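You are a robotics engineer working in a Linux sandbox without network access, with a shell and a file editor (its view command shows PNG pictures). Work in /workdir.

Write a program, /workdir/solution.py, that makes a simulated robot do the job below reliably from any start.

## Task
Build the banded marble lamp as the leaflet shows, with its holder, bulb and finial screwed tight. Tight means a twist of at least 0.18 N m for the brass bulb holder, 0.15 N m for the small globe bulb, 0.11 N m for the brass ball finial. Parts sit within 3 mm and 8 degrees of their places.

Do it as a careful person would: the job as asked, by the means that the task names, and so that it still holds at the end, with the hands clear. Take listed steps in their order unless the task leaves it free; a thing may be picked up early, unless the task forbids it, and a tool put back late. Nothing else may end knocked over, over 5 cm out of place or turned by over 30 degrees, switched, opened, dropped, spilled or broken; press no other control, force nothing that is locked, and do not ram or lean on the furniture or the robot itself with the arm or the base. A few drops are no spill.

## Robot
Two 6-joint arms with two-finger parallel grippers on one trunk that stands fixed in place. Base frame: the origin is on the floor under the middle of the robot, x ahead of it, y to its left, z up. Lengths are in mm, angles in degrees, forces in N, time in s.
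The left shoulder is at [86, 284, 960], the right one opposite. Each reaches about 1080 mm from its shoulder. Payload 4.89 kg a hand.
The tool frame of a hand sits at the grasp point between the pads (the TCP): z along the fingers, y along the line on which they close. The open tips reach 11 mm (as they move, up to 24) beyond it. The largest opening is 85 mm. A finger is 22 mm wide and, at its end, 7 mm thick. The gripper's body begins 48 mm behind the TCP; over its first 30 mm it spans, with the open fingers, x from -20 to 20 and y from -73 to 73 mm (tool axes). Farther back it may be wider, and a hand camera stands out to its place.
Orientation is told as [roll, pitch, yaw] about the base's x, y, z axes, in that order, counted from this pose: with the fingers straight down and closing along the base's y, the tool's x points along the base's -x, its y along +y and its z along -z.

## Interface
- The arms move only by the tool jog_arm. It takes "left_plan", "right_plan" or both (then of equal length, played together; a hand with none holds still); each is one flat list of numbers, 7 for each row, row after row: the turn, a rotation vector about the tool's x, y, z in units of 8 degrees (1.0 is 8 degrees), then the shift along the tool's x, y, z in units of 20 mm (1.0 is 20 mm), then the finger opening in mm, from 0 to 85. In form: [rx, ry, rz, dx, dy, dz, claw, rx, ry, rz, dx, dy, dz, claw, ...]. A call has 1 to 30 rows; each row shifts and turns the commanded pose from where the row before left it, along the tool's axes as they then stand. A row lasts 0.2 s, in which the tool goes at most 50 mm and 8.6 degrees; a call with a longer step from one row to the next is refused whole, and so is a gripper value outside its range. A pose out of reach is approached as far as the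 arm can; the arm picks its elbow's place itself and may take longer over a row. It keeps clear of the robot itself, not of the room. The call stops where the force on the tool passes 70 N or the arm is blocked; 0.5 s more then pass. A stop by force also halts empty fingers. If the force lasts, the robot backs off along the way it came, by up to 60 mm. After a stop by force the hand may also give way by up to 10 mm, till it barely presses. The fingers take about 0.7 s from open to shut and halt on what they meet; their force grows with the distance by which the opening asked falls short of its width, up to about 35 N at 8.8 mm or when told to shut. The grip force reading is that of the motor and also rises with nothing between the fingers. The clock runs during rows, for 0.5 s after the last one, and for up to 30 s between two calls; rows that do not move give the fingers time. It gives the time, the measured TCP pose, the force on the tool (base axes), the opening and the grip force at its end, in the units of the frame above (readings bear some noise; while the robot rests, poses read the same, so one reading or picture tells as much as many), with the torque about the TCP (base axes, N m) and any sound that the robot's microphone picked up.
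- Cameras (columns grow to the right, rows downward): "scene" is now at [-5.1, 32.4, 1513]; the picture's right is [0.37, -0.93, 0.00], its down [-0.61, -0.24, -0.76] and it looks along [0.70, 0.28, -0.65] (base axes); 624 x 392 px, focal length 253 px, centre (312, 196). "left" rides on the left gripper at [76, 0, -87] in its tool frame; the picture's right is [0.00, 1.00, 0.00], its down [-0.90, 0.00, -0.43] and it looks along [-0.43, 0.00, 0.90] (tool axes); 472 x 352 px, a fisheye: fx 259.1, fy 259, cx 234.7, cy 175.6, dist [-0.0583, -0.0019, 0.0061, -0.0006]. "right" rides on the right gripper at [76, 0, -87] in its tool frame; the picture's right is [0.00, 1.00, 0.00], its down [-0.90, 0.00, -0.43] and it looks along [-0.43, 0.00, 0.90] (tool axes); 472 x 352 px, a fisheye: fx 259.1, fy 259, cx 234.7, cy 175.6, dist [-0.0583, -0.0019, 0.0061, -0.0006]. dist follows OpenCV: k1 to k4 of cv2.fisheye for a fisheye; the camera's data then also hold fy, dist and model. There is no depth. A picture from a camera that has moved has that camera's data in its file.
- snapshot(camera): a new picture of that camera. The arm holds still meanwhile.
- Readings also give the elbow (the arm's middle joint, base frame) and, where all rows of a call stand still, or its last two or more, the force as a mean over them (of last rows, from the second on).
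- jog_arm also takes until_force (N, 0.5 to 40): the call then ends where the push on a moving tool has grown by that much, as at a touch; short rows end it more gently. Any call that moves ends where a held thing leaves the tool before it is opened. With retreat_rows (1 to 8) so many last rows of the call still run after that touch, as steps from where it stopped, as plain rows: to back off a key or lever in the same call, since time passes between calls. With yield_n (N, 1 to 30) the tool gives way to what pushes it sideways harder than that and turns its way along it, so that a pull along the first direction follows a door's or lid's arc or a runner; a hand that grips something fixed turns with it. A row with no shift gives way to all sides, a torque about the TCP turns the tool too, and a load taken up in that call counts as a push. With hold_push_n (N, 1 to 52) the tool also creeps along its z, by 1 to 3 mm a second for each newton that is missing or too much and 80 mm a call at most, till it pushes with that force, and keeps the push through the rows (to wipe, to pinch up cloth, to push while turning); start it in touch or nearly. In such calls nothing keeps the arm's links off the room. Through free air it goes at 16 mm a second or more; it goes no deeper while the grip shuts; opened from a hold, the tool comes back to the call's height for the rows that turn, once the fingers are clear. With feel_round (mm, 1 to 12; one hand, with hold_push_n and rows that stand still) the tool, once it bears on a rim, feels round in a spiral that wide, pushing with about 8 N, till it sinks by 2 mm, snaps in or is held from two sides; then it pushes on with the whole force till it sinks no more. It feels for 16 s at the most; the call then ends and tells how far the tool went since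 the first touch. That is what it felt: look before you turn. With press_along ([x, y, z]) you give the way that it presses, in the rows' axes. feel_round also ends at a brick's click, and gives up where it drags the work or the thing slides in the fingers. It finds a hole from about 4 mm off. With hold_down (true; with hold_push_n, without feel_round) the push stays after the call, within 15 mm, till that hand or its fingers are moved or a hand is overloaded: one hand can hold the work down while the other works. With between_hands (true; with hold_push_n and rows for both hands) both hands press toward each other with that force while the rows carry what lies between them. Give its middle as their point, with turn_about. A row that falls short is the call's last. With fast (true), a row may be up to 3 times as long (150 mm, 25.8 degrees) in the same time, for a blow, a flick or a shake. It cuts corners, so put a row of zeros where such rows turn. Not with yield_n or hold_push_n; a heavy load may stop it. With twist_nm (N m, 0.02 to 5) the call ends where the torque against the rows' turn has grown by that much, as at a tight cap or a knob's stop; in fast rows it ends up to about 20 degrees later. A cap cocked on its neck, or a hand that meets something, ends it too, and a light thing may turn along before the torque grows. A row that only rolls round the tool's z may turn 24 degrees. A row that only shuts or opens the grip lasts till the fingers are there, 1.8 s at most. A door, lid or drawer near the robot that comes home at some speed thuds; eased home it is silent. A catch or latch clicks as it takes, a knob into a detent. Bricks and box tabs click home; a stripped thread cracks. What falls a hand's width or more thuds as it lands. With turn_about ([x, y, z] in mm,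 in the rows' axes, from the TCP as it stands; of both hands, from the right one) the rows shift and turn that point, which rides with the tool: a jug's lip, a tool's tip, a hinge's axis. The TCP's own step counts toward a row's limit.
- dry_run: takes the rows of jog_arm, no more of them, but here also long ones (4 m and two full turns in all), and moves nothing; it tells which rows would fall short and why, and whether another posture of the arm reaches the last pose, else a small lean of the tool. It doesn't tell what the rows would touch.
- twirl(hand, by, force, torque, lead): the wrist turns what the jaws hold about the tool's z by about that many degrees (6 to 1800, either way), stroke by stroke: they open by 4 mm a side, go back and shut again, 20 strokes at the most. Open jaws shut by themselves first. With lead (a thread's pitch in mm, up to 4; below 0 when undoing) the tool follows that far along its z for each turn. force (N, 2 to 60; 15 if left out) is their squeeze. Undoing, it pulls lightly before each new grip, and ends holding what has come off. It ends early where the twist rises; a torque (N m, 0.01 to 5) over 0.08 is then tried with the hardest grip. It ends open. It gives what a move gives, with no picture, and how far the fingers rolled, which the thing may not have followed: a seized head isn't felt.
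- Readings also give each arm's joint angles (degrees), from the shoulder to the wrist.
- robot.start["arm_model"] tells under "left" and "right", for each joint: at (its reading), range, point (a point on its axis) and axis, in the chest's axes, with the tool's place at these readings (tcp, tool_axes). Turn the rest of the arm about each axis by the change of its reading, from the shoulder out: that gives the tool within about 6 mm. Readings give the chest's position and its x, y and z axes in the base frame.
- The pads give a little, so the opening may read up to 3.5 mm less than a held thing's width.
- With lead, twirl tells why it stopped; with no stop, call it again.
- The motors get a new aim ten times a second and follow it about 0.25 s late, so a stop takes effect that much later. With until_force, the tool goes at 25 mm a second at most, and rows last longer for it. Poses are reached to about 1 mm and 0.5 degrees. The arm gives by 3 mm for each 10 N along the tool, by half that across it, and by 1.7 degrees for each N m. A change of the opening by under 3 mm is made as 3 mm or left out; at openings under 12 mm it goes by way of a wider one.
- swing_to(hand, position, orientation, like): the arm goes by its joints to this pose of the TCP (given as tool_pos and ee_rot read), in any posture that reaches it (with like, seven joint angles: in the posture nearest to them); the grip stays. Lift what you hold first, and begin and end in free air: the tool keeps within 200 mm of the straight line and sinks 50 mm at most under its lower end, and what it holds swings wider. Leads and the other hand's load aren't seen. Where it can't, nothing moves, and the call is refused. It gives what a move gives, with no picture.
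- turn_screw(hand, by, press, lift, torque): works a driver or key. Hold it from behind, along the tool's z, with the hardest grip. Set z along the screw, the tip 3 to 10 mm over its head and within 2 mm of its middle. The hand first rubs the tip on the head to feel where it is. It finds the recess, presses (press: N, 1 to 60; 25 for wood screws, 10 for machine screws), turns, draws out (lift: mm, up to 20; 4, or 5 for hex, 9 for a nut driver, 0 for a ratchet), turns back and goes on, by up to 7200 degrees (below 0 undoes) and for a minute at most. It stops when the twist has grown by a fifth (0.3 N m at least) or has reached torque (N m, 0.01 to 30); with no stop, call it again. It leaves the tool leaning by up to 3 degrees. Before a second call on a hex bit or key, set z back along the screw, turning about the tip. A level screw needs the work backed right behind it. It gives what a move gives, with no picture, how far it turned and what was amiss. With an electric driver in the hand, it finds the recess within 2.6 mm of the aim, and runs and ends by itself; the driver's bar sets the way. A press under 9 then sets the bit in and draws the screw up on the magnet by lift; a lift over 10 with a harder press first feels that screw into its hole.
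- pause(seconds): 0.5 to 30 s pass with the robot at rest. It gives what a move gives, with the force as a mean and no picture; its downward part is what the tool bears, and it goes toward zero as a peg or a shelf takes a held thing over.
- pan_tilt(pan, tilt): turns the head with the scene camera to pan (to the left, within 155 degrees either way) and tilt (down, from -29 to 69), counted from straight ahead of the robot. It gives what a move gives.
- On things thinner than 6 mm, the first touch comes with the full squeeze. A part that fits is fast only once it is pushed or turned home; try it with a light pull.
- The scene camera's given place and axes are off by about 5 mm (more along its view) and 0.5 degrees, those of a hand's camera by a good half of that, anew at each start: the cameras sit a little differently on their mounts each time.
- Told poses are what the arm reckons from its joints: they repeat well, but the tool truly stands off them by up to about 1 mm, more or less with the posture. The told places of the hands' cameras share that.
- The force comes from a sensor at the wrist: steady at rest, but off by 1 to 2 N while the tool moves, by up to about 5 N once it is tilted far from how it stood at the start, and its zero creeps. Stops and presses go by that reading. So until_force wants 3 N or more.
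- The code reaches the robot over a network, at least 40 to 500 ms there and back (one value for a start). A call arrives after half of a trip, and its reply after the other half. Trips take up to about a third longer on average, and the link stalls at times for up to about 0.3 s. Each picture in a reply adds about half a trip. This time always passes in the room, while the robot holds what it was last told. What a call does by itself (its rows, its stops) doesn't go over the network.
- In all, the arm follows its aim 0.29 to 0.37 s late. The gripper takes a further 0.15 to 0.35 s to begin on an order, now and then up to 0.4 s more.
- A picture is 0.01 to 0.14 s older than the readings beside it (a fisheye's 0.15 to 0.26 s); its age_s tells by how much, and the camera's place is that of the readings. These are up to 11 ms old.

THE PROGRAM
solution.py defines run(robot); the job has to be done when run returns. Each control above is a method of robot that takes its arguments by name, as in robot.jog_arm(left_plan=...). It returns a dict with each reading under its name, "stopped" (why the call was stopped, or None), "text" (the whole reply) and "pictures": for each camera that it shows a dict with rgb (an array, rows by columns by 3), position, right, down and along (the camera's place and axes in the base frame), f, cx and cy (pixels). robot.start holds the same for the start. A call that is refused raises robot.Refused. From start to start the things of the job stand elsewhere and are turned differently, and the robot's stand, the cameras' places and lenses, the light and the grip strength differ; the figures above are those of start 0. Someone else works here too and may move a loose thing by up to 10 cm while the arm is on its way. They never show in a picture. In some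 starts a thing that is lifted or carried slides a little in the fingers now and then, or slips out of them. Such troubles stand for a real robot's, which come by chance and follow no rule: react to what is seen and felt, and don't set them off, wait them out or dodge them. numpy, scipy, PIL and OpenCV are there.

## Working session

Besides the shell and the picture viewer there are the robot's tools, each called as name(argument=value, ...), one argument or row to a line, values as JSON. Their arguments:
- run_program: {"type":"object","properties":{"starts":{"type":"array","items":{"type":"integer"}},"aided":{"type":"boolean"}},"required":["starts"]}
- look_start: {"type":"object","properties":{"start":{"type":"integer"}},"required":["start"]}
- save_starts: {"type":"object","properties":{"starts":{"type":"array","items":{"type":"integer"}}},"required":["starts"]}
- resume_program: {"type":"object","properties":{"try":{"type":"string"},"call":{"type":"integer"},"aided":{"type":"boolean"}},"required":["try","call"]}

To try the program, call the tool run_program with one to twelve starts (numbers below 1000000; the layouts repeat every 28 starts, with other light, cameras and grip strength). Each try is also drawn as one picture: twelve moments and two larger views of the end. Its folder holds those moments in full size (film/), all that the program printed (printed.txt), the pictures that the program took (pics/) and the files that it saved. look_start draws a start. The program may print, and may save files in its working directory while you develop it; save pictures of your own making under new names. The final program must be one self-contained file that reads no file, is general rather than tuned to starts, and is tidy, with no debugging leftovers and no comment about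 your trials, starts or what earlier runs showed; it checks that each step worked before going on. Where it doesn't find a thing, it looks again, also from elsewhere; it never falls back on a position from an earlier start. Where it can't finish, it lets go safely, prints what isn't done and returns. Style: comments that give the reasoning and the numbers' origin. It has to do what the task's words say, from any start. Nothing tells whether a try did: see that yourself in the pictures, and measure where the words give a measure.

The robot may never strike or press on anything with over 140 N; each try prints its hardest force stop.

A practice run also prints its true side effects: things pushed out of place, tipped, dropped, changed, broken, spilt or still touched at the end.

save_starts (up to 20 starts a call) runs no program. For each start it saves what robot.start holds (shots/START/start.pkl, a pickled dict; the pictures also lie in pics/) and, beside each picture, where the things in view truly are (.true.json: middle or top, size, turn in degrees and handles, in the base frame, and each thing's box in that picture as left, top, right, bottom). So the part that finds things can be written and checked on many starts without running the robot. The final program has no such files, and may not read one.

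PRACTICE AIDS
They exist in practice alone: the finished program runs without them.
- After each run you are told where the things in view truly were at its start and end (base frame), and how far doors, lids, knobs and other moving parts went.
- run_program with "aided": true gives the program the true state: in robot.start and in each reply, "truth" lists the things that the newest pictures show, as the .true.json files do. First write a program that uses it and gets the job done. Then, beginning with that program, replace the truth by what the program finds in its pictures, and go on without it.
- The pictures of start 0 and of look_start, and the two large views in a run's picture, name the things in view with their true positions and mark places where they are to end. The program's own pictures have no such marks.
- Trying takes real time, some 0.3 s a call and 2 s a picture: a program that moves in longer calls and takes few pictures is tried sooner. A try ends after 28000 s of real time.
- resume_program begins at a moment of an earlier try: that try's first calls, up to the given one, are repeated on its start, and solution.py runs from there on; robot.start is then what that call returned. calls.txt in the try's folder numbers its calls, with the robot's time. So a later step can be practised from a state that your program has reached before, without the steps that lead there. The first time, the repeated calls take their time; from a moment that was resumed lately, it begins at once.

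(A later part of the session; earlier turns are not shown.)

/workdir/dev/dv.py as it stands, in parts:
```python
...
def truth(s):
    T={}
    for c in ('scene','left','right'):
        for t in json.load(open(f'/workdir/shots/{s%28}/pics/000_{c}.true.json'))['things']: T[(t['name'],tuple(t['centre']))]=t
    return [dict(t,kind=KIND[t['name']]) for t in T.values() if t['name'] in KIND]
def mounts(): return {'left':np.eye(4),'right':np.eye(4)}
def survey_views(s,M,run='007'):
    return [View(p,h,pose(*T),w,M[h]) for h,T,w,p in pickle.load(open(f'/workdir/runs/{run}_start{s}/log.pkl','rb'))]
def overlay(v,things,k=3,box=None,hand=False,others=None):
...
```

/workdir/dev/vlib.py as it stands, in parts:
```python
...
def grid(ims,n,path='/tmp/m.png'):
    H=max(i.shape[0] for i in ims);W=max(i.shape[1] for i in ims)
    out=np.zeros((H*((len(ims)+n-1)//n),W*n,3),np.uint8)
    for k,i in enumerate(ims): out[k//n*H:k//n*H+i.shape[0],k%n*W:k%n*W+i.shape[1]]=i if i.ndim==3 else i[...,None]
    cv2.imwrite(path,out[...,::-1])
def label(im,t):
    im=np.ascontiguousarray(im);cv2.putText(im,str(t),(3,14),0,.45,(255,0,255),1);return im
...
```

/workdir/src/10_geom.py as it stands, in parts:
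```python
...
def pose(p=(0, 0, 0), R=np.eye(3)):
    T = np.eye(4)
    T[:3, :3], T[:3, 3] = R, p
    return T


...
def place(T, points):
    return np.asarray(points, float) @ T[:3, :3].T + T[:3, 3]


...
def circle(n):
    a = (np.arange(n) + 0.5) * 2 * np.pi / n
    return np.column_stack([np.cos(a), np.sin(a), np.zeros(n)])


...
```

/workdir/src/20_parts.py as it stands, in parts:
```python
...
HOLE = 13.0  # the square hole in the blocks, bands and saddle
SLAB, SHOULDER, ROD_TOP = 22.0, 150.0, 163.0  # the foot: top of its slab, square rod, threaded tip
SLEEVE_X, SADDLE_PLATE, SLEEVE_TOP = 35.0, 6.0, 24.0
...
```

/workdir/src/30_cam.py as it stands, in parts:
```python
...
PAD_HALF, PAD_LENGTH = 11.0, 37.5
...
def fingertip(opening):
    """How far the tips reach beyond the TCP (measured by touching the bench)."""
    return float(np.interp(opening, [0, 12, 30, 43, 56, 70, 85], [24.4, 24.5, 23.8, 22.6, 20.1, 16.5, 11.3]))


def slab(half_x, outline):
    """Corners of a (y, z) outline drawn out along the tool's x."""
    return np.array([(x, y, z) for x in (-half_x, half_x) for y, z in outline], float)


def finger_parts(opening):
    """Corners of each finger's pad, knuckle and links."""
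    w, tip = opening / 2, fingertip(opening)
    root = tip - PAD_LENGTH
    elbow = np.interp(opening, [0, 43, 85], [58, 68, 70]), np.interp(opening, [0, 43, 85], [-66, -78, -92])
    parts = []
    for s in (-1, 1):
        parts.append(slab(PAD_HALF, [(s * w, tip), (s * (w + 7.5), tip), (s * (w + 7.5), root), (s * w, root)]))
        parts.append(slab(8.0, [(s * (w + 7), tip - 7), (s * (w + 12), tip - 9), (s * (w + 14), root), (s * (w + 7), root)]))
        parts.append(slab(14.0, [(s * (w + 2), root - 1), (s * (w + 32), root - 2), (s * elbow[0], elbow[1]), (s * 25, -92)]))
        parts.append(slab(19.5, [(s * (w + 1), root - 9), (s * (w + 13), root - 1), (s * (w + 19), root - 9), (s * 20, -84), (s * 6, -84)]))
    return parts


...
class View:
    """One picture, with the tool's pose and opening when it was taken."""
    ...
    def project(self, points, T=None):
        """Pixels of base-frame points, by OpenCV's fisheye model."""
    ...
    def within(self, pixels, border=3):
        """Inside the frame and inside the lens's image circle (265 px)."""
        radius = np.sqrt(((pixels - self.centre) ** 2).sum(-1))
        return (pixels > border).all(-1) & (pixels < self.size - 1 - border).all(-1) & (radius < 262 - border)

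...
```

```bash
cd /workdir; cat dev/xlib.py dev/kin.py dev/vlib.py dev/dv.py dev/e4.py dev/e5.py
```

```text
import numpy as np, cv2, time, json, pickle
from scipy.spatial.transform import Rotation as Rot
R0=np.diag([-1.,1.,-1.])
def rpy(r,p,y): return Rot.from_euler('xyz',[r,p,y],degrees=True).as_matrix()@R0
def to_rpy(R): return Rot.from_matrix(R@R0).as_euler('xyz',degrees=True)
def rv(v): return Rot.from_rotvec(np.radians(v)).as_matrix()
def look(along, down):
    """tool axes so that camera looks along `along` with picture-down about `down`"""
    a=np.array(along,float);a/=np.linalg.norm(a)
    d=np.array(down,float);d-=a*(a@d);d/=np.linalg.norm(d)
    r=np.cross(d,a)
    C=np.array([[0,1,0],[-0.9033,0,-0.429],[-0.429,0,0.9033]]).T
    return np.column_stack([r,d,a])@C.T
CAM=np.array([76.,0,-87.])
class X:
    def __init__(s,robot):
        s.r=robot; s.last=robot.start; s.cmd={h:s.pose(h) for h in('left','right')}; s.grip={h:min(85,robot.start[h+'_grip_width']) for h in('left','right')}
    def pose(s,h): return np.array(s.last[h+'_tool_pos']), rpy(*s.last[h+'_ee_rot'])
    def rows(s,p0,Ra,p1,Rb,g,step=45,rstep=8):
        w=Rot.from_matrix(Ra.T@Rb).as_rotvec(degrees=True)
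        n=int(max(1,np.ceil(np.linalg.norm(p1-p0)/step),np.ceil(np.linalg.norm(w)/rstep)))
        out=[];R=Ra
        for i in range(n):
            out.append(list(w/n/8)+list(R.T@(p1-p0)/n/20)+[g]); R=R@rv(w/n)
        return out
    def jog(s,h,rows,**k):
        for i in range(0,len(rows),30):
            s.last=s.r.jog_arm(**{h+'_plan':[float(v) for r in rows[i:i+30] for v in r]},**k)
            p,R=s.cmd[h]
            for r in rows[i:i+30]: p,R=p+R@np.array(r[3:6])*20,R@rv(np.array(r[:3])*8)
            s.cmd[h]=(p,R)
            if s.last['stopped'] or 'hold_push_n' in k or 'yield_n' in k: s.cmd[h]=s.pose(h)
            if s.last['stopped']: print('  STOP',s.last['stopped'][:150]);break
        return s.last
    def move(s,h,p,R=None,g=None,step=45,rstep=8,still=0,**k):
        p0,Ra=s.cmd[h]
        if g is not None:s.grip[h]=g
        R=Ra if R is None else R
        rows=s.rows(p0,Ra,np.array(p,float),R,s.grip[h],step,rstep)+[[0]*6+[s.grip[h]]]*still
        s.jog(h,rows,**k)
        p1,R1=s.pose(h)
        pass
        return s.last
    def cam_to(s,h,c,along,down,**k):
        R=look(along,down); return s.move(h,np.array(c)-R@CAM,R,**k)
    def snap(s,c):
        r=s.r.snapshot(camera=c); return r['pictures'][c]
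    def st(s,h,tag=''):
        L=s.last;print(f'{L["time_s"]:.0f}s',tag,L[h+'_tool_pos'],L[h+'_ee_rot'],'F',L[h+'_contact_force'],'T',L[h+'_torque'],'w',L[h+'_grip_width'],L[h+'_gripper_force'],{k:v for k,v in L.items() if not any(k.startswith(a) for a in('left_','right_','chest','head','time','text','truth','pictures','stopped','left joints','right joints'))} or '')
def tip(w): return np.interp(w,[0,12,30,43,56,70,85],[24.4,24.5,23.8,22.6,20.1,16.5,11.3])
def tool(az,tilt):
    """tilt>0: camera above, tool points toward az"""
    d=np.array([np.cos(np.radians(az)),np.sin(np.radians(az)),0]);up=np.array([0,0,1.]);t=np.radians(tilt)
    z=np.sin(t)*d-np.cos(t)*up;x=np.cos(t)*d+np.sin(t)*up
    return np.column_stack([x,np.cross(z,x),z])
SHOULDER={'left':np.array([60.,420,960]),'right':np.array([60.,-420,960])}
QLO=np.array([-170,-95,2,-66,-170,-175.]);QHI=np.array([170,112,164,273,170,175.])
MIR=np.diag([1.,-1,1])
def fk(h,q):
    q1,q2,q3,q4,q5,q6=np.radians(q); az=-q1
    e=np.array([np.cos(az),np.sin(az),0]);n=np.array([-np.sin(az),np.cos(az),0]);up=np.array([0,0,1.])
    ph=q2+q3-q4
    u=np.cos(ph)*e-np.sin(ph)*up;w=-np.sin(ph)*e-np.cos(ph)*up
    z=np.sin(q5)*w-np.cos(q5)*n
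    y0=np.cross(z,-u)
    x=np.cos(q6)*-u-np.sin(q6)*y0
    p=SHOULDER['left']+425*(np.sin(q2)*e+np.cos(q2)*up)+392*(np.sin(q2+q3)*e+np.cos(q2+q3)*up)-134*n+100*u+242*z
    R=np.column_stack([x,np.cross(z,x),z])
    return (p,R) if h=='left' else (MIR@p,MIR@R@MIR)
def ik(h,p,R):
    if h=='right': p,R=MIR@p,MIR@R@MIR
    z=R[:,2];c=p-242*z-SHOULDER['left'];r=np.hypot(c[0],c[1])
    if r<140: return None
    az=np.arctan2(c[1],c[0])+np.arcsin(134/r)
    e=np.array([np.cos(az),np.sin(az),0]);n=np.array([-np.sin(az),np.cos(az),0])
    q5=np.arccos(np.clip(-z@n,-1,1));ph=np.arctan2(-z@e,-z[2])
    u=np.cos(ph)*e-np.sin(ph)*np.array([0,0,1.])
    c=c-100*u;a,b=c@e,c[2];k=(a*a+b*b-425**2-392**2)/(2*425*392)
    if abs(k)>1:return None
    q3=np.arccos(k);q2=np.arctan2(a,b)-np.arctan2(392*np.sin(q3),425+392*k)
    q6=np.arctan2(-R[:,0]@np.cross(z,-u),R[:,0]@-u)
    q=np.degrees([-az,q2,q3,q2+q3-ph,q5,q6])
    return q if (q>=QLO).all() and (q<=QHI).all() else None
def jq(s,h): return np.delete(s.last[h+'_joint angles'],2)
def path_rows(poses,g):
    return [list(Rot.from_matrix(Ra.T@Rb).as_rotvec(degrees=True)/8)+list(Ra.T@(pb-pa)/20)+[g] for (pa,Ra),(pb,Rb) in zip(poses,poses[1:])]
def go(s,h,p,R,g=None,fast=False,still=1):
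    if g is not None:s.grip[h]=g
    p=np.array(p,float);p0,Ra=s.cmd[h];q0=ik(h,p0,Ra);q1=ik(h,p,R)
    if q1 is None: print('UNREACHABLE',h,p,to_rpy(R));return False
    k=2.5 if fast else 1
    for n in range(1,200):
        P=[(p0+(p-p0)*t,fk(h,q0+(q1-q0)*t)[1]) for t in np.linspace(0,1,n+1)]
        rows=path_rows(P,s.grip[h]);a=np.array(rows)
        if np.linalg.norm(a[:,:3],axis=1).max()<1.05*k and np.linalg.norm(a[:,3:6],axis=1).max()<2.4*k:break
    s.jog(h,rows+[[0]*6+[s.grip[h]]]*still,**({'fast':True} if fast else {}))
    p1,R1=s.pose(h)
    e=np.linalg.norm(p1-p)
    if e>3: print('go err',h,np.round(p1-p,1))
    return True
import numpy as np, cv2, pickle, json
def project(p,P):
    P=np.asarray(P,float);d=P-p['position']
    x=d@p['right'];y=d@p['down'];z=d@p['along']
    if p.get('model')=='fisheye':
        r=np.hypot(x,y)+1e-9;th=np.arctan2(r,z);k=p['dist'];t2=th*th
        td=th*(1+t2*(k[0]+t2*(k[1]+t2*(k[2]+t2*k[3]))))
        return np.stack([p['cx']+p['f']*td*x/r,p['cy']+p['fy']*td*y/r],-1)
    return np.stack([p['cx']+p['f']*x/z,p['cy']+p['f']*y/z],-1)
def plane(p,c,u,v,w,h,res):
    a=(np.arange(int(w/res))+.5)*res-w/2;b=(np.arange(int(h/res))+.5)*res-h/2
    P=np.array(c,float)+a[None,:,None]*np.array(u,float)+b[:,None,None]*np.array(v,float)
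    m=project(p,P).astype(np.float32)
    return cv2.remap(p['rgb'],m[...,0],m[...,1],cv2.INTER_CUBIC)
def face(p,t,w,h,res):
    a=np.array(t,float)-p['position'];a/=np.linalg.norm(a)
    r=np.cross(a,[0,0,1.]);r/=np.linalg.norm(r);d=np.cross(a,r)
    return plane(p,t,r,d,w,h,res)
def grid(ims,n,path='/tmp/m.png'):
    H=max(i.shape[0] for i in ims);W=max(i.shape[1] for i in ims)
    out=np.zeros((H*((len(ims)+n-1)//n),W*n,3),np.uint8)
    for k,i in enumerate(ims): out[k//n*H:k//n*H+i.shape[0],k%n*W:k%n*W+i.shape[1]]=i if i.ndim==3 else i[...,None]
    cv2.imwrite(path,out[...,::-1])
def label(im,t):
    im=np.ascontiguousarray(im);cv2.putText(im,str(t),(3,14),0,.45,(255,0,255),1);return im
def loadpic(path):
    p=json.load(open(path[:-4]+'.json'))
    p={k:(np.array(v) if isinstance(v,list) else v) for k,v in p.items()};p['rgb']=cv2.imread(path)[...,::-1].copy();return p
"""dev helpers: load src modules, load logs"""
import glob,pickle,json,time,sys
exec(''.join(open(f).read() for f in sorted(glob.glob('/workdir/src/*.py'))))
from vlib import grid,label,face,plane
np.set_printoptions(precision=2,suppress=True,linewidth=200)
KIND={'marble lamp foot':'foot','short marble block':'short block','brass band':'band','thin marble block':'thin block','tall marble block':'tall block','harp saddle':'saddle','brass lamp harp':'harp','small lampshade':'shade','brass bulb holder':'holder','small globe bulb':'bulb','brass ball finial':'finial','oak parts stand':'stand','oak peg board':'peg board'}
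def truth(s):
    T={}
    for c in ('scene','left','right'):
        for t in json.load(open(f'/workdir/shots/{s%28}/pics/000_{c}.true.json'))['things']: T[(t['name'],tuple(t['centre']))]=t
    return [dict(t,kind=KIND[t['name']]) for t in T.values() if t['name'] in KIND]
def mounts(): return {'left':np.eye(4),'right':np.eye(4)}
def survey_views(s,M,run='007'):
    return [View(p,h,pose(*T),w,M[h]) for h,T,w,p in pickle.load(open(f'/workdir/runs/{run}_start{s}/log.pkl','rb'))]
def overlay(v,things,k=3,box=None,hand=False,others=None):
    im=cv2.resize(v.rgb,None,fx=k,fy=k,interpolation=cv2.INTER_CUBIC)
    for t in things:
        P,_=v.contour(t,things if others is None else others)
        for u in v.project(P): cv2.circle(im,tuple(((u+.5)*k-.5).round().astype(int).tolist()),1 if k>3 else 0,(255,0,0),-1)
    if hand:
        for s in v.hand:
            c=s.corners; P=np.vstack([line(a,b,4,True) for a,b in itertools.combinations(c,2)])
            cv2.polylines(im,[cv2.convexHull((v.project(place(v.tool,P))*k).astype(np.int32))],True,(0,255,255))
    if box is not None:
        u=v.project(np.array(box[0],float))*k;r=int(box[1]*k)
        im=cv2.getRectSubPix(im,(2*r,2*r),(float(round(u[0]))+.5,float(round(u[1]))+.5))
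    return im
VIEWS=[('left',(700,660,1040),(0,0,0)),('left',(800,620,1040),(0,-10,-70)),('left',(870,420,1040),(0,-8,0)),('left',(700,400,1040),(0,0,0)),('left',(790,300,1040),(0,-5,90)),('left',(820,170,1040),(0,-10,-10)),('left',(680,150,1040),(0,0,0)),('left',(600,520,1060),None),
('right',(680,60,1040),(0,0,0)),('right',(830,-30,1040),(0,-18,15)),('right',(790,-60,1040),(0,-12,-80)),('right',(680,-200,1040),(0,0,0)),('right',(860,-230,1040),(0,-8,0)),('right',(790,-280,1040),(0,0,80))]
def run(robot):
    x=X(robot);t0=time.time();log=[]
    go(x,'right',[600,-400,1060],rpy(0,0,0))
    for h,p,r in VIEWS:
        ok=go(x,h,p,rpy(*(r or (0,0,0))),fast=True,still=2)
        if r and ok: log.append((h,x.pose(h),x.last[h+'_grip_width'],x.snap(h)))
    pickle.dump(log,open('log.pkl','wb'))
    E=[]
    p0=x.pose('right')[0]
    for d in (0,0,0.3,0.3,0.3,0.3,-.3,-.3,-.3,-.3,5,-5,5,-5):
        x.jog('right',[[0,0,0,d/20,0,0,85],[0]*6+[85]]);p,R=x.pose('right');E.append(np.round(R.T@(p-p0),1).tolist())
    print(E)
    print('real',t0%10000,time.time()-t0)
def run(robot):
    x=X(robot);log=[];h='left';UP=np.array([0,0,1.])
    F=np.array([706,72,0.]);base=762
    def pic(tag): log.append((tag,h,x.pose(h),x.last[h+'_grip_width'],x.snap(h)))
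    go(x,'right',[560,-450,1060],rpy(0,0,0))
    # name, xy, yaw, bottom z, height, width, apex above bottom, az at pick
    parts=[('short',(847,402),9,740,32,48,14,9-90),('band',(733,449),-87,758,6,43,-4,3),('thin',(785,238),-144,740,12,40,1.5,-54),('band',(729,524),-87,758,6,43,-4,3),
      ('thin',(932,309),47,740,12,40,1.5,-43),('band',(726,599),-87,758,6,43,-4,3),('tall',(868,149),70,740,44,52,25,-110)]
    for name,c,yaw,z0,H,w,ap,az in parts:
        th=38;R=tool(az,th);c=np.array([*c,z0])
        apex=np.array([-11,0,tip(w)]);d=np.array([np.cos(np.radians(az)),np.sin(np.radians(az)),0])
        p=c+UP*ap-2*d-R@apex
        off=R.T@(c-p)
        op=min(85,w+22)
        go(x,h,[*x.cmd[h][0][:2],960],x.cmd[h][1])
        if not go(x,h,[*p[:2],960],R,g=op,fast=True):continue
        x.move(h,p+UP*45,still=1);pic(name+' pre')
        x.move(h,p,step=15,still=1);x.move(h,p,g=0,still=2);x.st(h,name+' grasp');pic(name+' grasp')
        x.move(h,p+UP*30,step=10,still=3);x.st(h,'lift')
        x.move(h,[*p[:2],960])
        R=tool(0,th)
        at=lambda z,dx=0:F+[dx,0,z]-R@off
        go(x,h,at(925,-45),R,still=2);pic(name+' beside')
        x.move(h,at(908),step=15,still=2);pic(name+' over')
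        for k in range(4):
            x.move(h,at(base-5),step=5,until_force=5)
            pb=x.pose(h)[0]+x.pose(h)[1]@off;x.st(h,f'down bottom={np.round(pb,1)}')
            if pb[2]<base+6:break
            pic(name+' stuck')
            r=x.jog(h,[[0]*6+[0]]*3,hold_push_n=8,feel_round=3,press_along=list(R.T@-UP))
            pb=x.pose(h)[0]+x.pose(h)[1]@off;x.st(h,f'feel bottom={np.round(pb,1)}')
            F[:2]=pb[:2]
        x.move(h,x.cmd[h][0],g=w+18,still=2)
        x.move(h,x.cmd[h][0]-R[:,2]*70,still=1);pic(name+' done')
        t=[t for t in x.r.snapshot(camera=h)['truth'] if np.hypot(*(np.array(t['centre'][:2])-F[:2]))<20]
        print('   ',[(a['name'][:9],a['centre'],a['yaw']) for a in t][-3:]); 
        F[:2]=[a for a in t if 'foot' in a['name']][0]['centre'][:2]
        base+=H
        pickle.dump(log,open('log.pkl','wb'))
    go(x,h,[*x.cmd[h][0][:2],1000],x.cmd[h][1])
```

View /workdir/start0/pics/000_scene.png

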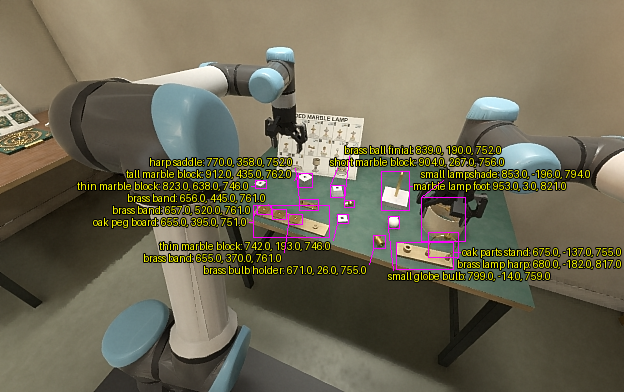

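```bash
cd /workdir; cat dev/geo1.py dev/geo2.py; python3 -c "
import json
d=json.load(open('shots/0/pics/000_scene.true.json'))
print(d.keys())
for t in d['things']: print(t)
print({k:v for k,v in d.items() if k!='things'})
"; ls runs/008_start16 runs/008_start16/film; cat runs/008_start16/printed.txt | tail -40
```

```text
from dv import *
def lying(kind,c,az,tilt):
    R=turn(UP,az)@turn(Y,tilt);return Thing(kind,pose(np.array(c)-R@SHAPES[kind].middle,R))
M=mounts();V=survey_views(0,M)
C=[(n,t,View(p,h,pose(*T),85,M[h])) for n,h,t,p,T in pickle.load(open('/workdir/runs/005_start0/log.pkl','rb'))[6:-1]]
things=[]
for t in truth(0):
    k=t['kind'];az={'holder':39,'bulb':160,'finial':-57}.get(k,t['yaw'])
    things.append(lying(k,t['centre'],az,t['tilt']))
def bundle(things,views,M,reaches=(5,4,3,2,1.5,1.2),free=()):
    n=len(things)
    for reach in reaches:
        F=[(i,v,place(inverse(t.T),P),*v.edges(P,Tn,reach*(1 if np.linalg.norm(v.T[:3,3]-t.middle)>220 else 1.5))) for i,t in enumerate(things) for v in views for P,Tn in [v.contour(t,things)] if len(P)]
        for _ in range(3):
            sp=np.concatenate([FREE if t.kind in free else RESTING for t in things]+[[5,5,5,1,1,1]]*2);H=np.diag(1/sp**2.);g=np.zeros(len(sp))
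            for i,v,L,tg,nm,st in F:
                P=place(things[i].T,L);miss,sl=edge_equations(v,P,tg,nm);T=v.T
                rows=np.hstack([twist_rows(P,sl,things[i].middle),-twist_rows(place(inverse(T),P),sl@T[:3,:3],0)])
                w=st/(1+(2*miss/reach)**2)**2;j=n+(v.side=='right');ix=np.r_[6*i:6*i+6,6*j:6*j+6]
                H[np.ix_(ix,ix)]+=(rows.T*w)@rows;g[ix]+=rows.T@(w*miss)
            d=np.linalg.solve(H,g).reshape(-1,6)
            for t,s in zip(things,d): t.T=shifted(turned(t.T,turn(s[3:],1),t.middle),s[:3])
            for h,s in zip(('left','right'),d[n:]): M[h][:]=M[h]@pose(s[:3],turn(s[3:],1))
    for h in M: print(h,M[h][:3,3],turn_vector(M[h][:3,:3]))
if __name__=='__main__':
    t0=time.time();bundle(things,V,M,free=('bulb','finial','harp'));print(time.time()-t0)
    bundle(things,V+[c[2] for c in C],M,free=('bulb','finial','harp'))
    for t in things: print(t.kind,t.middle,t.T[:3,2],'%.2f %d'%support(t,V,things))
    pickle.dump((M,[(t.kind,t.T) for t in things]),open('geo0.pkl','wb'))
    ims=[cv2.resize(overlay(v,things,5,(t,{'foot':110,'shade':135,'harp':100}.get(n,85 if n=='saddle' else 65))),(500,500),interpolation=cv2.INTER_AREA) for i,(n,t,v) in enumerate(C) if i in(1,2,4,5,7,9,12,13,14,17,18,19)]
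    grid(ims,4)
from geo1 import *
M0,TT=pickle.load(open('geo0.pkl','rb'))
for h in M: M[h][:]=M0[h]
for t,(k,T) in zip(things,TT): t.T=T
by={t.kind:t for t in things}
def gauge(v,T,x0,x1,z0,z1,k,u=None,step=10,w=None):
    o=T[:3,3];w=T[:3,2] if w is None else w
    if u is None: u=unit(cross(o-v.T[:3,3],w))
    a=x0+(np.arange(int((x1-x0)*k))+.5)/k;b=z1-(np.arange(int((z1-z0)*k))+.5)/k
    m=v.project(o+a[None,:,None]*u+b[:,None,None]*w).astype(np.float32)
    im=cv2.remap(v.rgb,m[...,0],m[...,1],cv2.INTER_CUBIC);g=im.copy()
    for x in range(-200,200,step): cv2.line(g,(int((x-x0)*k),0),(int((x-x0)*k),2000),(255,0,255) if x==0 else (0,0,255))
    for z in range(-200,200,step): cv2.line(g,(0,int((z1-z)*k)),(2000,int((z1-z)*k)),(0,0,255));cv2.putText(im,str(z),(0,int((z1-z)*k)),0,.45,(255,255,255))
    return cv2.addWeighted(im,.75,g,.25,0)
if __name__=='__main__':
  print([(i,c[0]) for i,c in enumerate(C)])
  v=lambda i:C[i][2]
  ims=[gauge(v(18),by['harp'].T,-50,50,-15,135,5,by['harp'].T[:3,0]),
   gauge(v(14),by['foot'].T,-20,20,125,170,12,step=5),
   gauge(v(13),by['bulb'].T,-27,27,-5,77,9,step=5),
   gauge(v(7),by['finial'].T,-17,17,-3,43,14,step=5)]
  grid(ims,4)
  ims=[overlay(c[2],[],2,hand=True)[380:] for c in (C[5],C[13])]
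  L=pickle.load(open('/workdir/runs/006_start0/log.pkl','rb'))
  ims+=[overlay(View(L[i][4],'left',pose(*L[i][3]),L[i][1],M['left']),[],2,hand=True)[380:] for i in(2,3)]
  grid(ims,2,'/tmp/m2.png')
dict_keys(['time_s', 'things'])
{'name': 'marble lamp foot', 'centre': [953.0, 3.0, 821.0], 'size': [110.0, 110.0, 163.0], 'yaw': -90.0, 'tilt': 0, 'foot_top_z': [740.0, 903.0], 'box': [381, 171, 409, 210]}
{'name': 'short marble block', 'centre': [904.0, 267.0, 756.0], 'size': [56.0, 56.0, 32.0], 'yaw': -154.0, 'tilt': 0, 'foot_top_z': [740.0, 772.0], 'box': [330, 185, 344, 197]}
{'name': 'brass band', 'centre': [657.0, 520.0, 761.0], 'size': [43.0, 43.0, 6.0], 'yaw': -91.0, 'tilt': 0, 'foot_top_z': [758.0, 764.0], 'box': [257, 205, 271, 214]}
{'name': 'thin marble block', 'centre': [823.0, 638.0, 746.0], 'size': [40.0, 40.0, 12.0], 'yaw': -10.0, 'tilt': 0, 'foot_top_z': [740.0, 752.0], 'box': [255, 180, 266, 188]}
{'name': 'brass band', 'centre': [656.0, 445.0, 761.0], 'size': [43.0, 43.0, 6.0], 'yaw': -91.0, 'tilt': 0, 'foot_top_z': [758.0, 764.0], 'box': [272, 209, 286, 219]}
{'name': 'thin marble block', 'centre': [742.0, 193.0, 746.0], 'size': [40.0, 40.0, 12.0], 'yaw': 26.0, 'tilt': 0, 'foot_top_z': [740.0, 752.0], 'box': [337, 214, 348, 223]}
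{'name': 'brass band', 'centre': [655.0, 370.0, 761.0], 'size': [43.0, 43.0, 6.0], 'yaw': -91.0, 'tilt': 0, 'foot_top_z': [758.0, 764.0], 'box': [288, 214, 302, 224]}
{'name': 'tall marble block', 'centre': [912.0, 435.0, 762.0], 'size': [52.0, 52.0, 44.0], 'yaw': 153.0, 'tilt': 0, 'foot_top_z': [740.0, 784.0], 'box': [298, 173, 312, 187]}
{'name': 'harp saddle', 'centre': [770.0, 358.0, 752.0], 'size': [82.0, 32.0, 24.0], 'yaw': 90.0, 'tilt': 0, 'foot_top_z': [740.0, 764.0], 'box': [299, 199, 318, 210]}
{'name': 'brass lamp harp', 'centre': [680.0, -182.0, 817.0], 'size': [88.0, 22.0, 130.0], 'yaw': -85.0, 'tilt': 1, 'foot_top_z': [752.0, 882.0], 'box': [428, 232, 458, 257]}
{'name': 'small lampshade', 'centre': [853.0, -196.0, 794.0], 'size': [150.0, 150.0, 108.0], 'yaw': 110.0, 'tilt': 0, 'foot_top_z': [740.0, 848.0], 'box': [421, 197, 465, 241]}
{'name': 'brass bulb holder', 'centre': [671.0, 26.0, 755.0], 'size': [30.0, 30.0, 40.0], 'yaw': 39.0, 'tilt': 90, 'foot_top_z': [740.0, 770.0], 'box': [373, 235, 385, 248]}
{'name': 'small globe bulb', 'centre': [799.0, -14.0, 759.0], 'size': [45.0, 45.0, 72.0], 'yaw': -83.0, 'tilt': 78, 'foot_top_z': [722.0, 795.0], 'box': [388, 216, 399, 228]}
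{'name': 'brass ball finial', 'centre': [839.0, 190.0, 752.0], 'size': [27.0, 27.0, 40.0], 'yaw': 123.0, 'tilt': 83, 'foot_top_z': [737.0, 768.0], 'box': [344, 200, 354, 207]}
{'name': 'oak parts stand', 'centre': [675.0, -137.0, 755.0], 'size': [190.0, 60.0, 30.0], 'yaw': -85.0, 'tilt': 0, 'foot_top_z': [740.0, 770.0], 'box': [396, 242, 453, 269]}
{'name': 'oak peg board', 'centre': [655.0, 395.0, 751.0], 'size': [330.0, 60.0, 23.0], 'yaw': -91.0, 'tilt': 0, 'foot_top_z': [740.0, 763.0], 'box': [253, 205, 329, 237]}
{'time_s': 0.0}
runs/008_start16:
calls.txt
film
film.png
log.pkl
pics
printed.txt
solution.py

runs/008_start16/film:
00_0s.png
01_23s.png
02_48s.png
03_105s.png
04_123s.png
05_151s.png
06_172s.png
07_204s.png
08_242s.png
09_290s.png
10_324s.png
11_371s.png
go err left [ 1.   3.4 -3.4]
121s band grasp [725.0, 451.6, 775.5] [-0.2, 37.3, -176.9] F [0.2, -1.1, -2.2] T [-0.2, -0.23, -0.13] w 42.8 44.5 
123s lift [724.8, 452.4, 805.6] [-0.4, 37.3, -176.9] F [-0.1, 1.3, -3.3] T [-0.12, -0.2, -0.1] w 42.8 44.7 
go err left [ 1.9  2.6 -4.6]
  STOP stopped in row 3 (left hand): the force on the tool changed by as much as was asked; the commanded pose now lies on the row's line, as far along as th
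139s down bottom=[709.4  73.5 899.8] [702.3, 73.5, 920.4] [0.0, 37.5, -179.7] F [-0.1, 1.0, -2.2] T [-0.08, -0.18, -0.06] w 42.8 44.4 
151s feel bottom=[704.7  71.6 819.7] [697.6, 71.6, 840.3] [0.2, 37.6, -179.7] F [-0.2, 1.3, -2.8] T [-0.12, -0.16, -0.09] w 42.8 44.6 {'the left tool went since the first touch': [-4.4, -1.8, -79.8]}
154s down bottom=[704.8  71.7 789. ] [697.7, 71.7, 809.6] [0.2, 37.6, -179.7] F [-0.1, 1.3, -3.0] T [-0.14, -0.18, -0.1] w 42.8 44.0 
    [('marble la', [707.0, 71.0, 821.0], 90.0), ('brass ban', [706.0, 71.0, 769.0], -90.0)]
169s thin grasp [782.2, 243.8, 766.1] [-0.1, 38.2, 125.8] F [0.5, -0.9, -0.5] T [0.09, 0.05, 0.0] w 40.0 44.1 
171s lift [782.0, 243.5, 795.1] [-0.1, 38.2, 125.8] F [0.9, -1.0, -1.8] T [0.06, 0.05, -0.01] w 40.0 44.7 
190s down bottom=[708.7  71.2 794.4] [701.1, 71.3, 820.7] [0.3, 38.3, -179.8] F [-0.2, 0.8, -2.5] T [-0.06, -0.18, -0.04] w 40.0 44.1 
    [('marble la', [707.0, 71.0, 821.0], 90.0), ('thin marb', [706.0, 71.0, 778.0], -90.0), ('brass ban', [706.0, 71.0, 769.0], -90.0)]
go err left [ 2.2  1.3 -2.3]
206s band grasp [724.9, 523.6, 777.1] [0.2, 38.2, -177.0] F [-0.6, 1.1, -2.3] T [-0.09, -0.24, -0.08] w 43.2 44.4 
208s lift [724.9, 523.8, 806.9] [0.2, 38.2, -176.9] F [-0.2, 1.2, -3.6] T [-0.1, -0.24, -0.09] w 43.2 43.6 
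229s down bottom=[708.9  70.8 805.5] [701.5, 70.9, 826.0] [0.4, 38.5, -179.8] F [2.8, 1.2, -1.2] T [-0.1, -0.24, -0.04] w 43.2 43.8 
    [('thin marb', [706.0, 71.0, 778.0], -90.0), ('brass ban', [706.0, 71.0, 787.0], -90.0), ('brass ban', [706.0, 71.0, 769.0], -90.0)]
244s thin grasp [928.4, 313.1, 764.8] [-0.1, 38.3, 136.7] F [0.5, -0.7, -0.9] T [0.04, -0.02, 0.01] w 40.0 44.2 
246s lift [928.3, 313.1, 794.6] [-0.1, 38.3, 136.7] F [0.4, -0.6, -1.8] T [0.01, -0.02, 0.0] w 40.0 44.0 
  STOP stopped in row 6 (left hand): the force on the tool changed by as much as was asked; the commanded pose now lies on the row's line, as far along as th
262s down bottom=[708.5  70.9 887.3] [701.0, 71.0, 913.6] [0.2, 38.2, -179.8] F [-0.1, 1.2, -3.2] T [-0.11, -0.24, -0.09] w 40.0 44.1 
276s feel bottom=[708.5  70.8 807.5] [701.0, 70.9, 833.8] [0.2, 38.2, -179.8] F [-0.4, 1.0, -2.1] T [-0.09, -0.18, -0.05] w 40.0 44.1 
277s down bottom=[708.7  70.8 812.3] [701.2, 70.9, 838.6] [0.2, 38.2, -179.8] F [-0.2, 1.1, -2.8] T [-0.11, -0.2, -0.08] w 40.0 44.7 
    [('brass ban', [706.0, 71.0, 787.0], -90.0), ('thin marb', [707.0, 71.0, 796.0], 90.0), ('brass ban', [706.0, 71.0, 769.0], -90.0)]
292s band grasp [721.1, 599.1, 779.2] [0.0, 38.1, -177.4] F [-0.5, 1.0, -2.0] T [-0.08, -0.2, -0.07] w 43.2 44.2 
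294s lift [720.9, 598.9, 808.6] [0.0, 38.1, -177.4] F [0.0, 1.3, -3.8] T [-0.11, -0.25, -0.1] w 43.2 44.1 
  STOP stopped in row 3 (left hand): the force on the tool changed by as much as was asked; the commanded pose now lies on the row's line, as far along as th
311s down bottom=[707.   70.8 903.5] [699.7, 70.9, 924.1] [0.1, 38.1, 179.6] F [0.1, 0.8, -1.5] T [-0.1, -0.22, -0.06] w 42.8 43.6 
322s feel bottom=[709.3  71.5 823.1] [702.2, 71.5, 843.7] [0.2, 37.5, -179.8] F [-0.3, 1.3, -2.8] T [-0.12, -0.18, -0.09] w 42.8 43.4 {'the left tool went since the first touch': [2.6, 0.5, -80.3]}
323s down bottom=[709.2  71.8 824.3] [702.1, 71.8, 844.9] [0.1, 37.6, -179.8] F [2.1, 1.4, -4.3] T [-0.07, -0.24, -0.05] w 42.8 43.5 
    [('brass ban', [706.0, 71.0, 787.0], -90.0), ('thin marb', [707.0, 71.0, 796.0], 90.0), ('brass ban', [706.0, 71.0, 769.0], -90.0)]
338s tall grasp [869.8, 153.9, 789.5] [0.1, 37.6, 70.1] F [0.7, -2.7, 4.1] T [0.41, 0.12, -0.21] w 52.0 44.4 
340s lift [869.3, 153.9, 818.9] [0.1, 37.6, 70.1] F [1.3, -2.4, -1.4] T [0.37, 0.13, -0.2] w 52.0 44.1 
  STOP stopped in row 6 (left hand): the force on the tool changed by as much as was asked; the commanded pose now lies on the row's line, as far along as th
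355s down bottom=[706.5  71.  890.7] [700.0, 71.0, 938.9] [0.0, 38.4, -180.0] F [0.1, 1.4, -4.8] T [-0.13, -0.19, -0.11] w 52.0 44.0 
364s feel bottom=[706.9  71.1 810.5] [701.1, 70.8, 858.8] [-0.4, 37.5, 179.8] F [-0.4, 1.3, -3.9] T [-0.13, -0.15, -0.09] w 52.0 44.6 {'the left tool went since the first touch': [1.0, 0.3, -79.6]}
  STOP stopped in row 5 (left hand): the force on the tool changed by as much as was asked; the commanded pose now lies on the row's line, as far along as th
366s down bottom=[706.5  71.7 825.4] [700.7, 71.4, 873.7] [-0.4, 37.6, 179.8] F [0.0, 1.6, -4.7] T [-0.14, -0.22, -0.1] w 52.0 44.7 
    [('thin marb', [706.0, 71.0, 796.0], 90.0), ('brass ban', [706.0, 71.0, 769.0], -90.0), ('tall marb', [706.0, 71.0, 830.0], -179.0)]
```

```bash
cd /workdir/dev; cat > t1.py <<'E'
from dv import *
for s in range(28):
    T=truth(s);o=[]
    for k in ('foot','saddle','stand','peg board','shade','bulb'):
        for t in T:
            if t['kind']==k:o.append(f"{k[:3]}({t['centre'][0]:.0f},{t['centre'][1]:.0f}"+(f",z{t['centre'][2]:.0f},t{t['tilt']}" if k in('saddle','bulb') else '')+(f",y{t['yaw']:.0f}" if k in('stand','peg board') else '')+')')
    print(s,len(T),*o)
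M=mounts();ims=[]
for s,i in((1,2),(3,5),(5,8),(6,3),(8,9),(10,11)):
    V=survey_views(s,M);ims.append(label(V[i].rgb.copy(),(s,i)))
grid(ims,3)
E
python3 t1.py
```

```text
0 16 foo(953,3) sad(770,358,z752,t0) sta(675,-137,y-85) peg(655,395,y-91) sha(853,-196) bul(799,-14,z759,t78)
1 16 foo(844,147) sad(864,252,z759,t32) sta(753,-210,y-77) peg(649,452,y-90) sha(1017,22) bul(692,-26,z759,t78)
2 16 foo(876,189) sad(916,505,z752,t0) sta(809,-194,y-90) peg(706,418,y-88) sha(978,-125) bul(718,101,z759,t78)
3 16 foo(859,161) sad(829,428,z764,t0) sta(740,-241,y-92) peg(722,469,y-86) sha(884,-19) bul(703,-127,z759,t78)
4 16 foo(891,230) sad(839,699,z764,t0) sta(701,-125,y-68) peg(668,544,y-83) sha(979,-6) bul(744,146,z759,t78)
5 16 foo(858,110) sad(687,195,z762,t0) sta(654,-217,y-89) peg(670,351,y-87) sha(933,-115) bul(747,80,z759,t78)
6 16 foo(793,155) sad(874,534,z764,t0) sta(650,-95,y-93) peg(667,416,y-88) sha(876,-46) bul(892,121,z759,t78)
7 16 foo(993,126) sad(708,148,z752,t0) sta(769,-227,y-84) peg(756,393,y-79) sha(930,-139) bul(819,178,z759,t78)
8 16 foo(899,103) sad(788,299,z757,t15) sta(665,-175,y-80) peg(729,422,y-88) sha(973,-85) bul(766,-190,z759,t78)
9 16 foo(903,103) sad(912,479,z752,t0) sta(718,-202,y-80) peg(713,415,y-91) sha(894,-208) bul(761,20,z759,t78)
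10 16 foo(794,318) sad(819,665,z752,t0) sta(714,-111,y-96) peg(662,458,y-93) sha(1044,5) bul(644,43,z759,t78)
11 16 foo(882,152) sad(742,217,z757,t7) sta(720,-61,y-86) peg(760,422,y-94) sha(950,-45) bul(859,-176,z759,t78)
12 16 foo(957,39) sad(893,218,z752,t0) sta(732,-122,y-85) peg(707,373,y-93) sha(917,-205) bul(677,-46,z761,t85)
13 16 foo(831,162) sad(662,158,z752,t0) sta(678,-97,y-85) peg(664,465,y-93) sha(817,-140) bul(690,13,z767,t114)
14 16 foo(956,81) sad(700,294,z752,t0) sta(677,-138,y-90) peg(690,482,y-82) sha(870,-202) bul(625,-239,z759,t78)
15 16 foo(952,119) sad(787,667,z752,t0) sta(682,-116,y-90) peg(685,427,y-90) sha(824,-103) bul(642,153,z759,t78)
16 16 foo(706,72) sad(697,327,z757,t23) sta(710,-167,y-97) peg(732,474,y-87) sha(934,-171) bul(820,58,z759,t78)
17 16 foo(869,80) sad(675,94,z752,t0) sta(665,-167,y-95) peg(737,472,y-89) sha(958,-95) bul(794,-278,z759,t78)
18 16 foo(890,104) sad(862,529,z764,t0) sta(802,-228,y-81) peg(729,406,y-83) sha(995,-73) bul(834,-61,z758,t78)
19 16 foo(932,32) sad(695,655,z757,t12) sta(714,-211,y-85) peg(718,446,y-85) sha(920,-232) bul(658,-48,z759,t78)
20 16 foo(867,172) sad(889,495,z752,t0) sta(734,-112,y-104) peg(750,522,y-98) sha(1016,-108) bul(734,63,z759,t78)
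21 16 foo(784,250) sad(763,565,z752,t0) sta(658,-83,y-93) peg(673,464,y-89) sha(863,-112) bul(880,100,z759,t78)
22 16 foo(877,135) sad(820,394,z752,t0) sta(666,-211,y-99) peg(673,415,y-88) sha(924,-243) bul(648,139,z759,t78)
23 16 foo(878,119) sad(662,260,z752,t0) sta(775,-67,y-117) peg(704,458,y-89) sha(1019,-68) bul(744,113,z759,t78)
24 16 foo(933,248) sad(910,706,z752,t0) sta(745,-5,y-93) peg(787,491,y-91) sha(884,-57) bul(853,193,z758,t76)
25 16 foo(809,141) sad(673,284,z758,t14) sta(654,-79,y-90) peg(667,467,y-90) sha(951,-103) bul(675,25,z764,t95)
26 16 foo(750,174) sad(918,156,z752,t0) sta(675,-162,y-92) peg(658,445,y-87) sha(824,-163) bul(874,-32,z759,t78)
27 16 foo(846,239) sad(690,282,z762,t0) sta(678,-182,y-109) peg(686,432,y-85) sha(920,44) bul(742,96,z759,t78)
```

View /tmp/m.png

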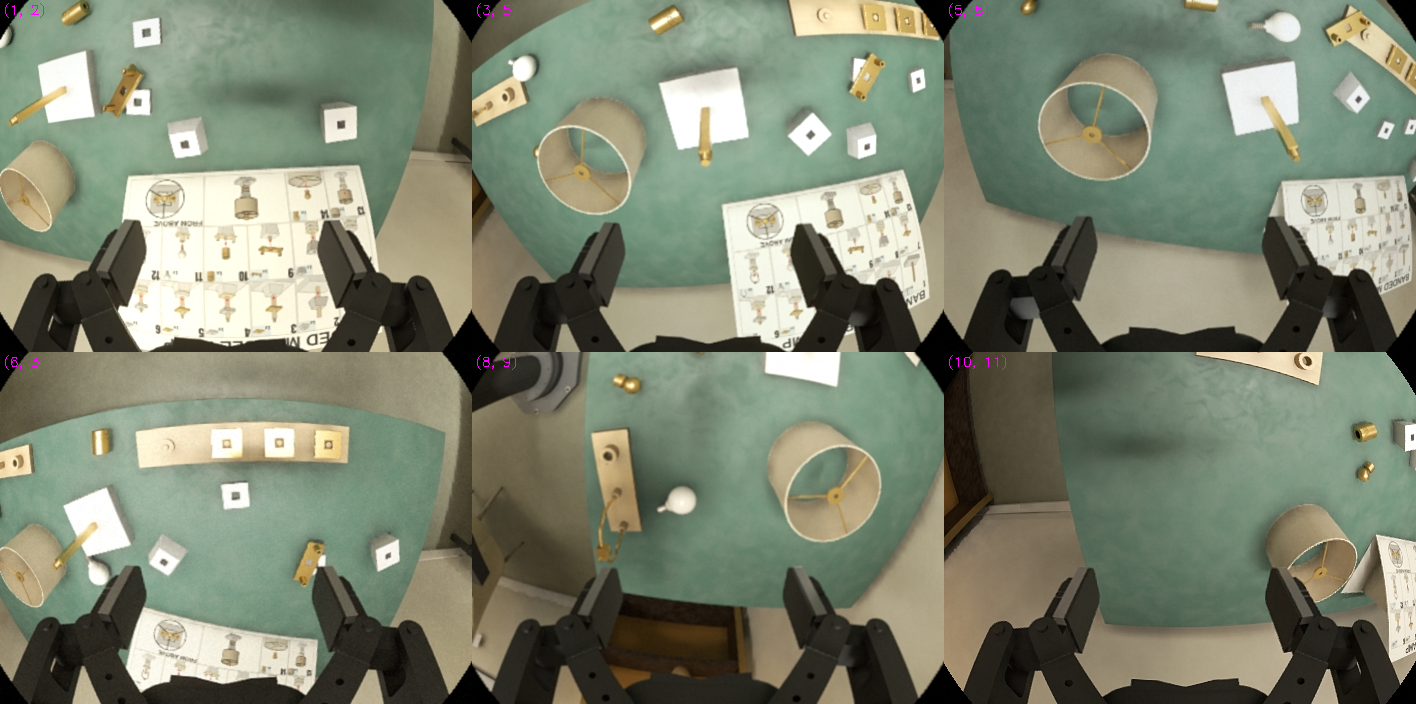

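```bash
cd /workdir/dev; python3 - <<'E'
s=open('/workdir/src/30_cam.py').read()
a=s.index('def finger_parts'); b=s.index('# ====',a)
new='''def bar(a, b, radius):
    """Outline of a link between two pivots."""
    return [np.add(end, radius * d[:2]) for end in (a, b) for d in circle(6)]


def finger_parts(opening):
    """Corners of each finger's pad, its back, its knuckle and its two links."""
    w, tip = opening / 2, fingertip(opening)
    root = tip - PAD_LENGTH
    inner, outer = (w + 7.7, tip - 44.5), (w + 25.7, tip - 51)
    crank = np.interp(opening, [0, 43, 85], [55, 61, 62]), np.interp(opening, [0, 43, 85], [-63, -74, -87])
    parts = [slab(PAD_HALF, [(w, tip), (w + 7, tip), (w + 7, root), (w, root)]),
             slab(7.5, [(w + 7, tip - 14), (w + 12, tip - 20), (w + 14, root - 4), (w + 7, root - 4)]),
             slab(7.5, bar(inner, outer, 7.5)),
             slab(19.5, bar(inner, (13.2, -77), 6.5)),
             slab(13.5, bar(outer, crank, 7.5))]
    return parts + [corners * [1, -1, 1] for corners in parts]


PALM = slab(19.0, [(-20, -63), (20, -63), (42, -78), (42, -102), (-42, -102), (-42, -78)])


'''
open('/workdir/src/30_cam.py','w').write(s[:a]+new+s[b:])
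s=open('/workdir/src/20_parts.py').read().replace('22.0, 150.0, 163.0','22.0, 146.0, 163.0')
open('/workdir/src/20_parts.py','w').write(s)
E
cat > t2.py <<'E'
from dv import *
M=mounts();M0,TT=pickle.load(open('geo0.pkl','rb'))
for h in M: M[h][:]=M0[h]
L=pickle.load(open('/workdir/runs/006_start0/log.pkl','rb'))
print([(l[0],l[1]) for l in L])
ims=[]
for i in(0,2,3,4):
    v=View(L[i][4],'left',pose(*L[i][3]),L[i][1],M['left']); v.rgb=np.clip(255*(v.rgb/255.)**.55,0,255).astype(np.uint8)
    ims.append(overlay(v,[],2,hand=True)[340:])
grid(ims,2)
E
python3 t2.py
```

```text
[('g', 85), ('g', 85), ('g', 43), ('g', 0), ('g', 43)]
```

View /tmp/m.png

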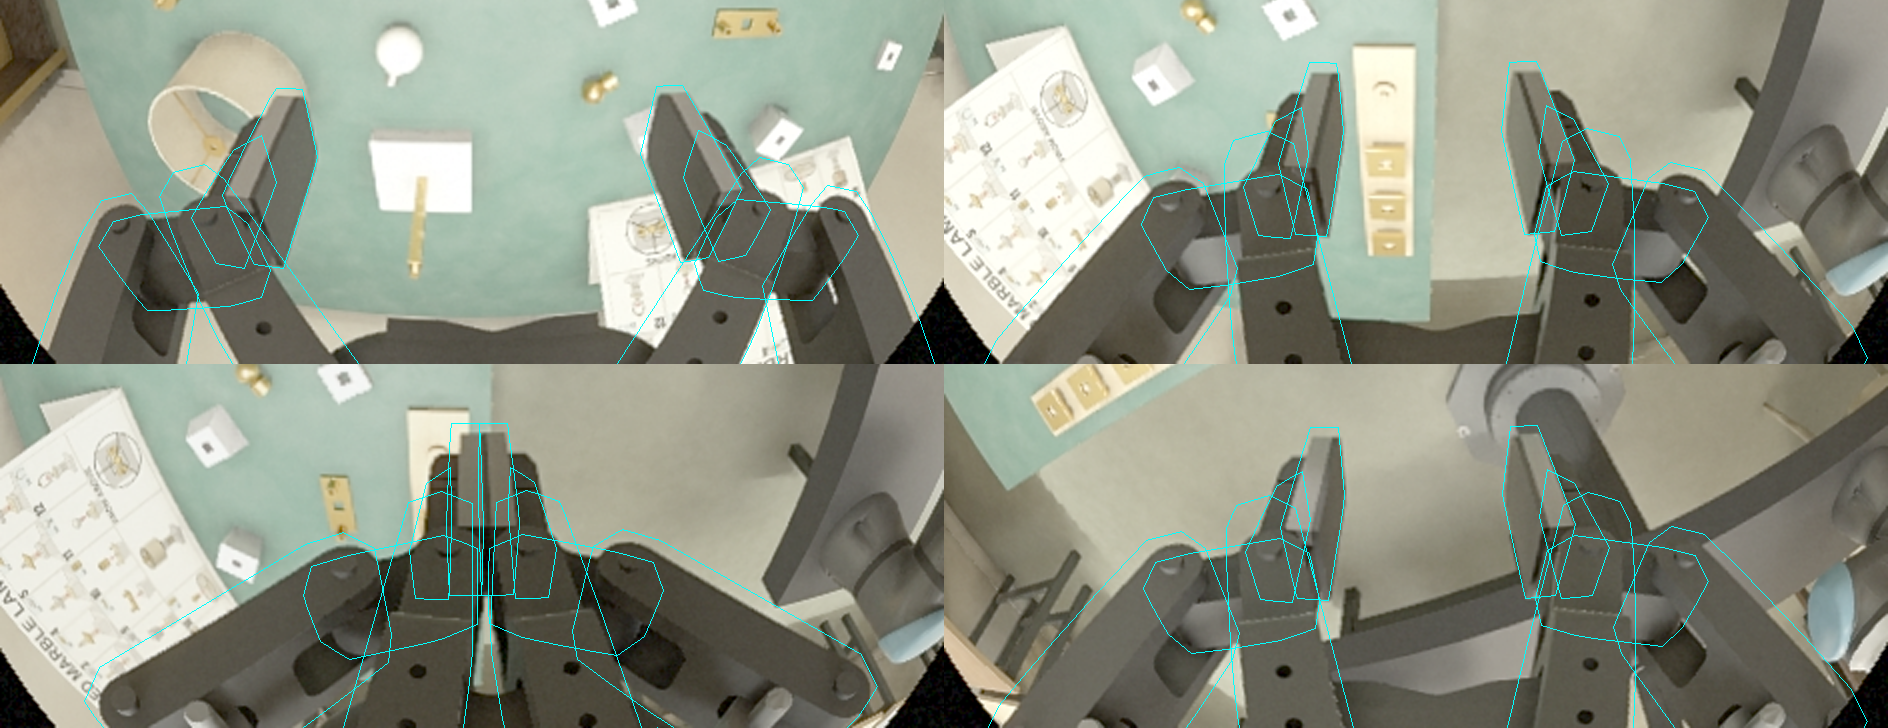

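```bash
cd /workdir/dev; python3 - <<'E'
s=open('/workdir/src/30_cam.py').read()
s=s.replace("slab(7.5, [(w + 7, tip - 14), (w + 12, tip - 20), (w + 14, root - 4), (w + 7, root - 4)])","slab(7.5, [(w + 7, tip - 6), (w + 11.5, tip - 8), (w + 14, root - 4), (w + 7, root - 4)])")
s=s.replace("PALM = slab(19.0, [(-20, -63), (20, -63), (42, -78), (42, -102), (-42, -102), (-42, -78)])","PALM = slab(20.0, [(-20, -48), (20, -48), (42, -78), (42, -102), (-42, -102), (-42, -78)])")
open('/workdir/src/30_cam.py','w').write(s)
E
cat > t3.py <<'E'
from dv import *
CELL=2.5;LOW=np.array([540.,-440]);SIZE=(240,528)
def green(v):
    im=cv2.GaussianBlur(v.rgb.astype(np.float32),(0,0),0.8)
    e=(im[...,1]-im[...,0])/(im[...,1]+im[...,0]+20)
    return e
def handmask(v):
    m=np.zeros(v.rgb.shape[:2],np.uint8)
    for s in v.hand:
        cv2.fillConvexPoly(m,cv2.convexHull(v.project(place(v.tool,s.corners)).astype(np.int32)),1)
    g=np.stack(np.meshgrid(np.arange(472),np.arange(352)),-1)
    return (cv2.dilate(m,np.ones((13,13)))==0)&v.within(g)
ims=[];M=mounts()
for s in (1,6,10):
    V=survey_views(s,M)
    G=[green(v) for v in V];U=[handmask(v) for v in V]
    lv=[np.median(g[u&(g>.06)]) for g,u in zip(G,U)];print(s,np.round(lv,2))
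    for h in (6,22,100):
        gx,gy=np.meshgrid(np.arange(SIZE[0]),np.arange(SIZE[1]),indexing='ij')
        P=np.stack([LOW[0]+CELL*gx,LOW[1]+CELL*gy,gx*0+TABLE+h],-1)
        seen=np.zeros(SIZE);free=np.zeros(SIZE)
        for v,g,u,l in zip(V,G,U,lv):
            px=v.project(P).astype(np.float32)
            w=cv2.remap(u.astype(np.float32),px,None,cv2.INTER_LINEAR)*np.clip((420/np.linalg.norm(P-v.T[:3,3],axis=-1))**3,0,1)
            seen+=w;free+=w*cv2.remap(np.clip((g/l-.35)/.3,0,1),px,None,cv2.INTER_LINEAR)
        occ=1-np.clip(free/(0.3*seen+.1),0,1)
        ims.append((255*occ).astype(np.uint8)[::-1,::-1])
grid(ims,3)
E
python3 t3.py
```

```text
1 [0.08 0.08 0.09 0.09 0.09 0.09 0.09 0.11 0.12 0.12 0.11 0.12 0.11]
6 [0.08 0.08 0.09 0.09 0.09 0.09 0.09 0.09 0.1  0.1  0.09 0.09 0.08]
10 [0.1  0.09 0.1  0.1  0.1  0.11 0.1  0.08 0.09 0.08 0.08 0.08 0.08]
```

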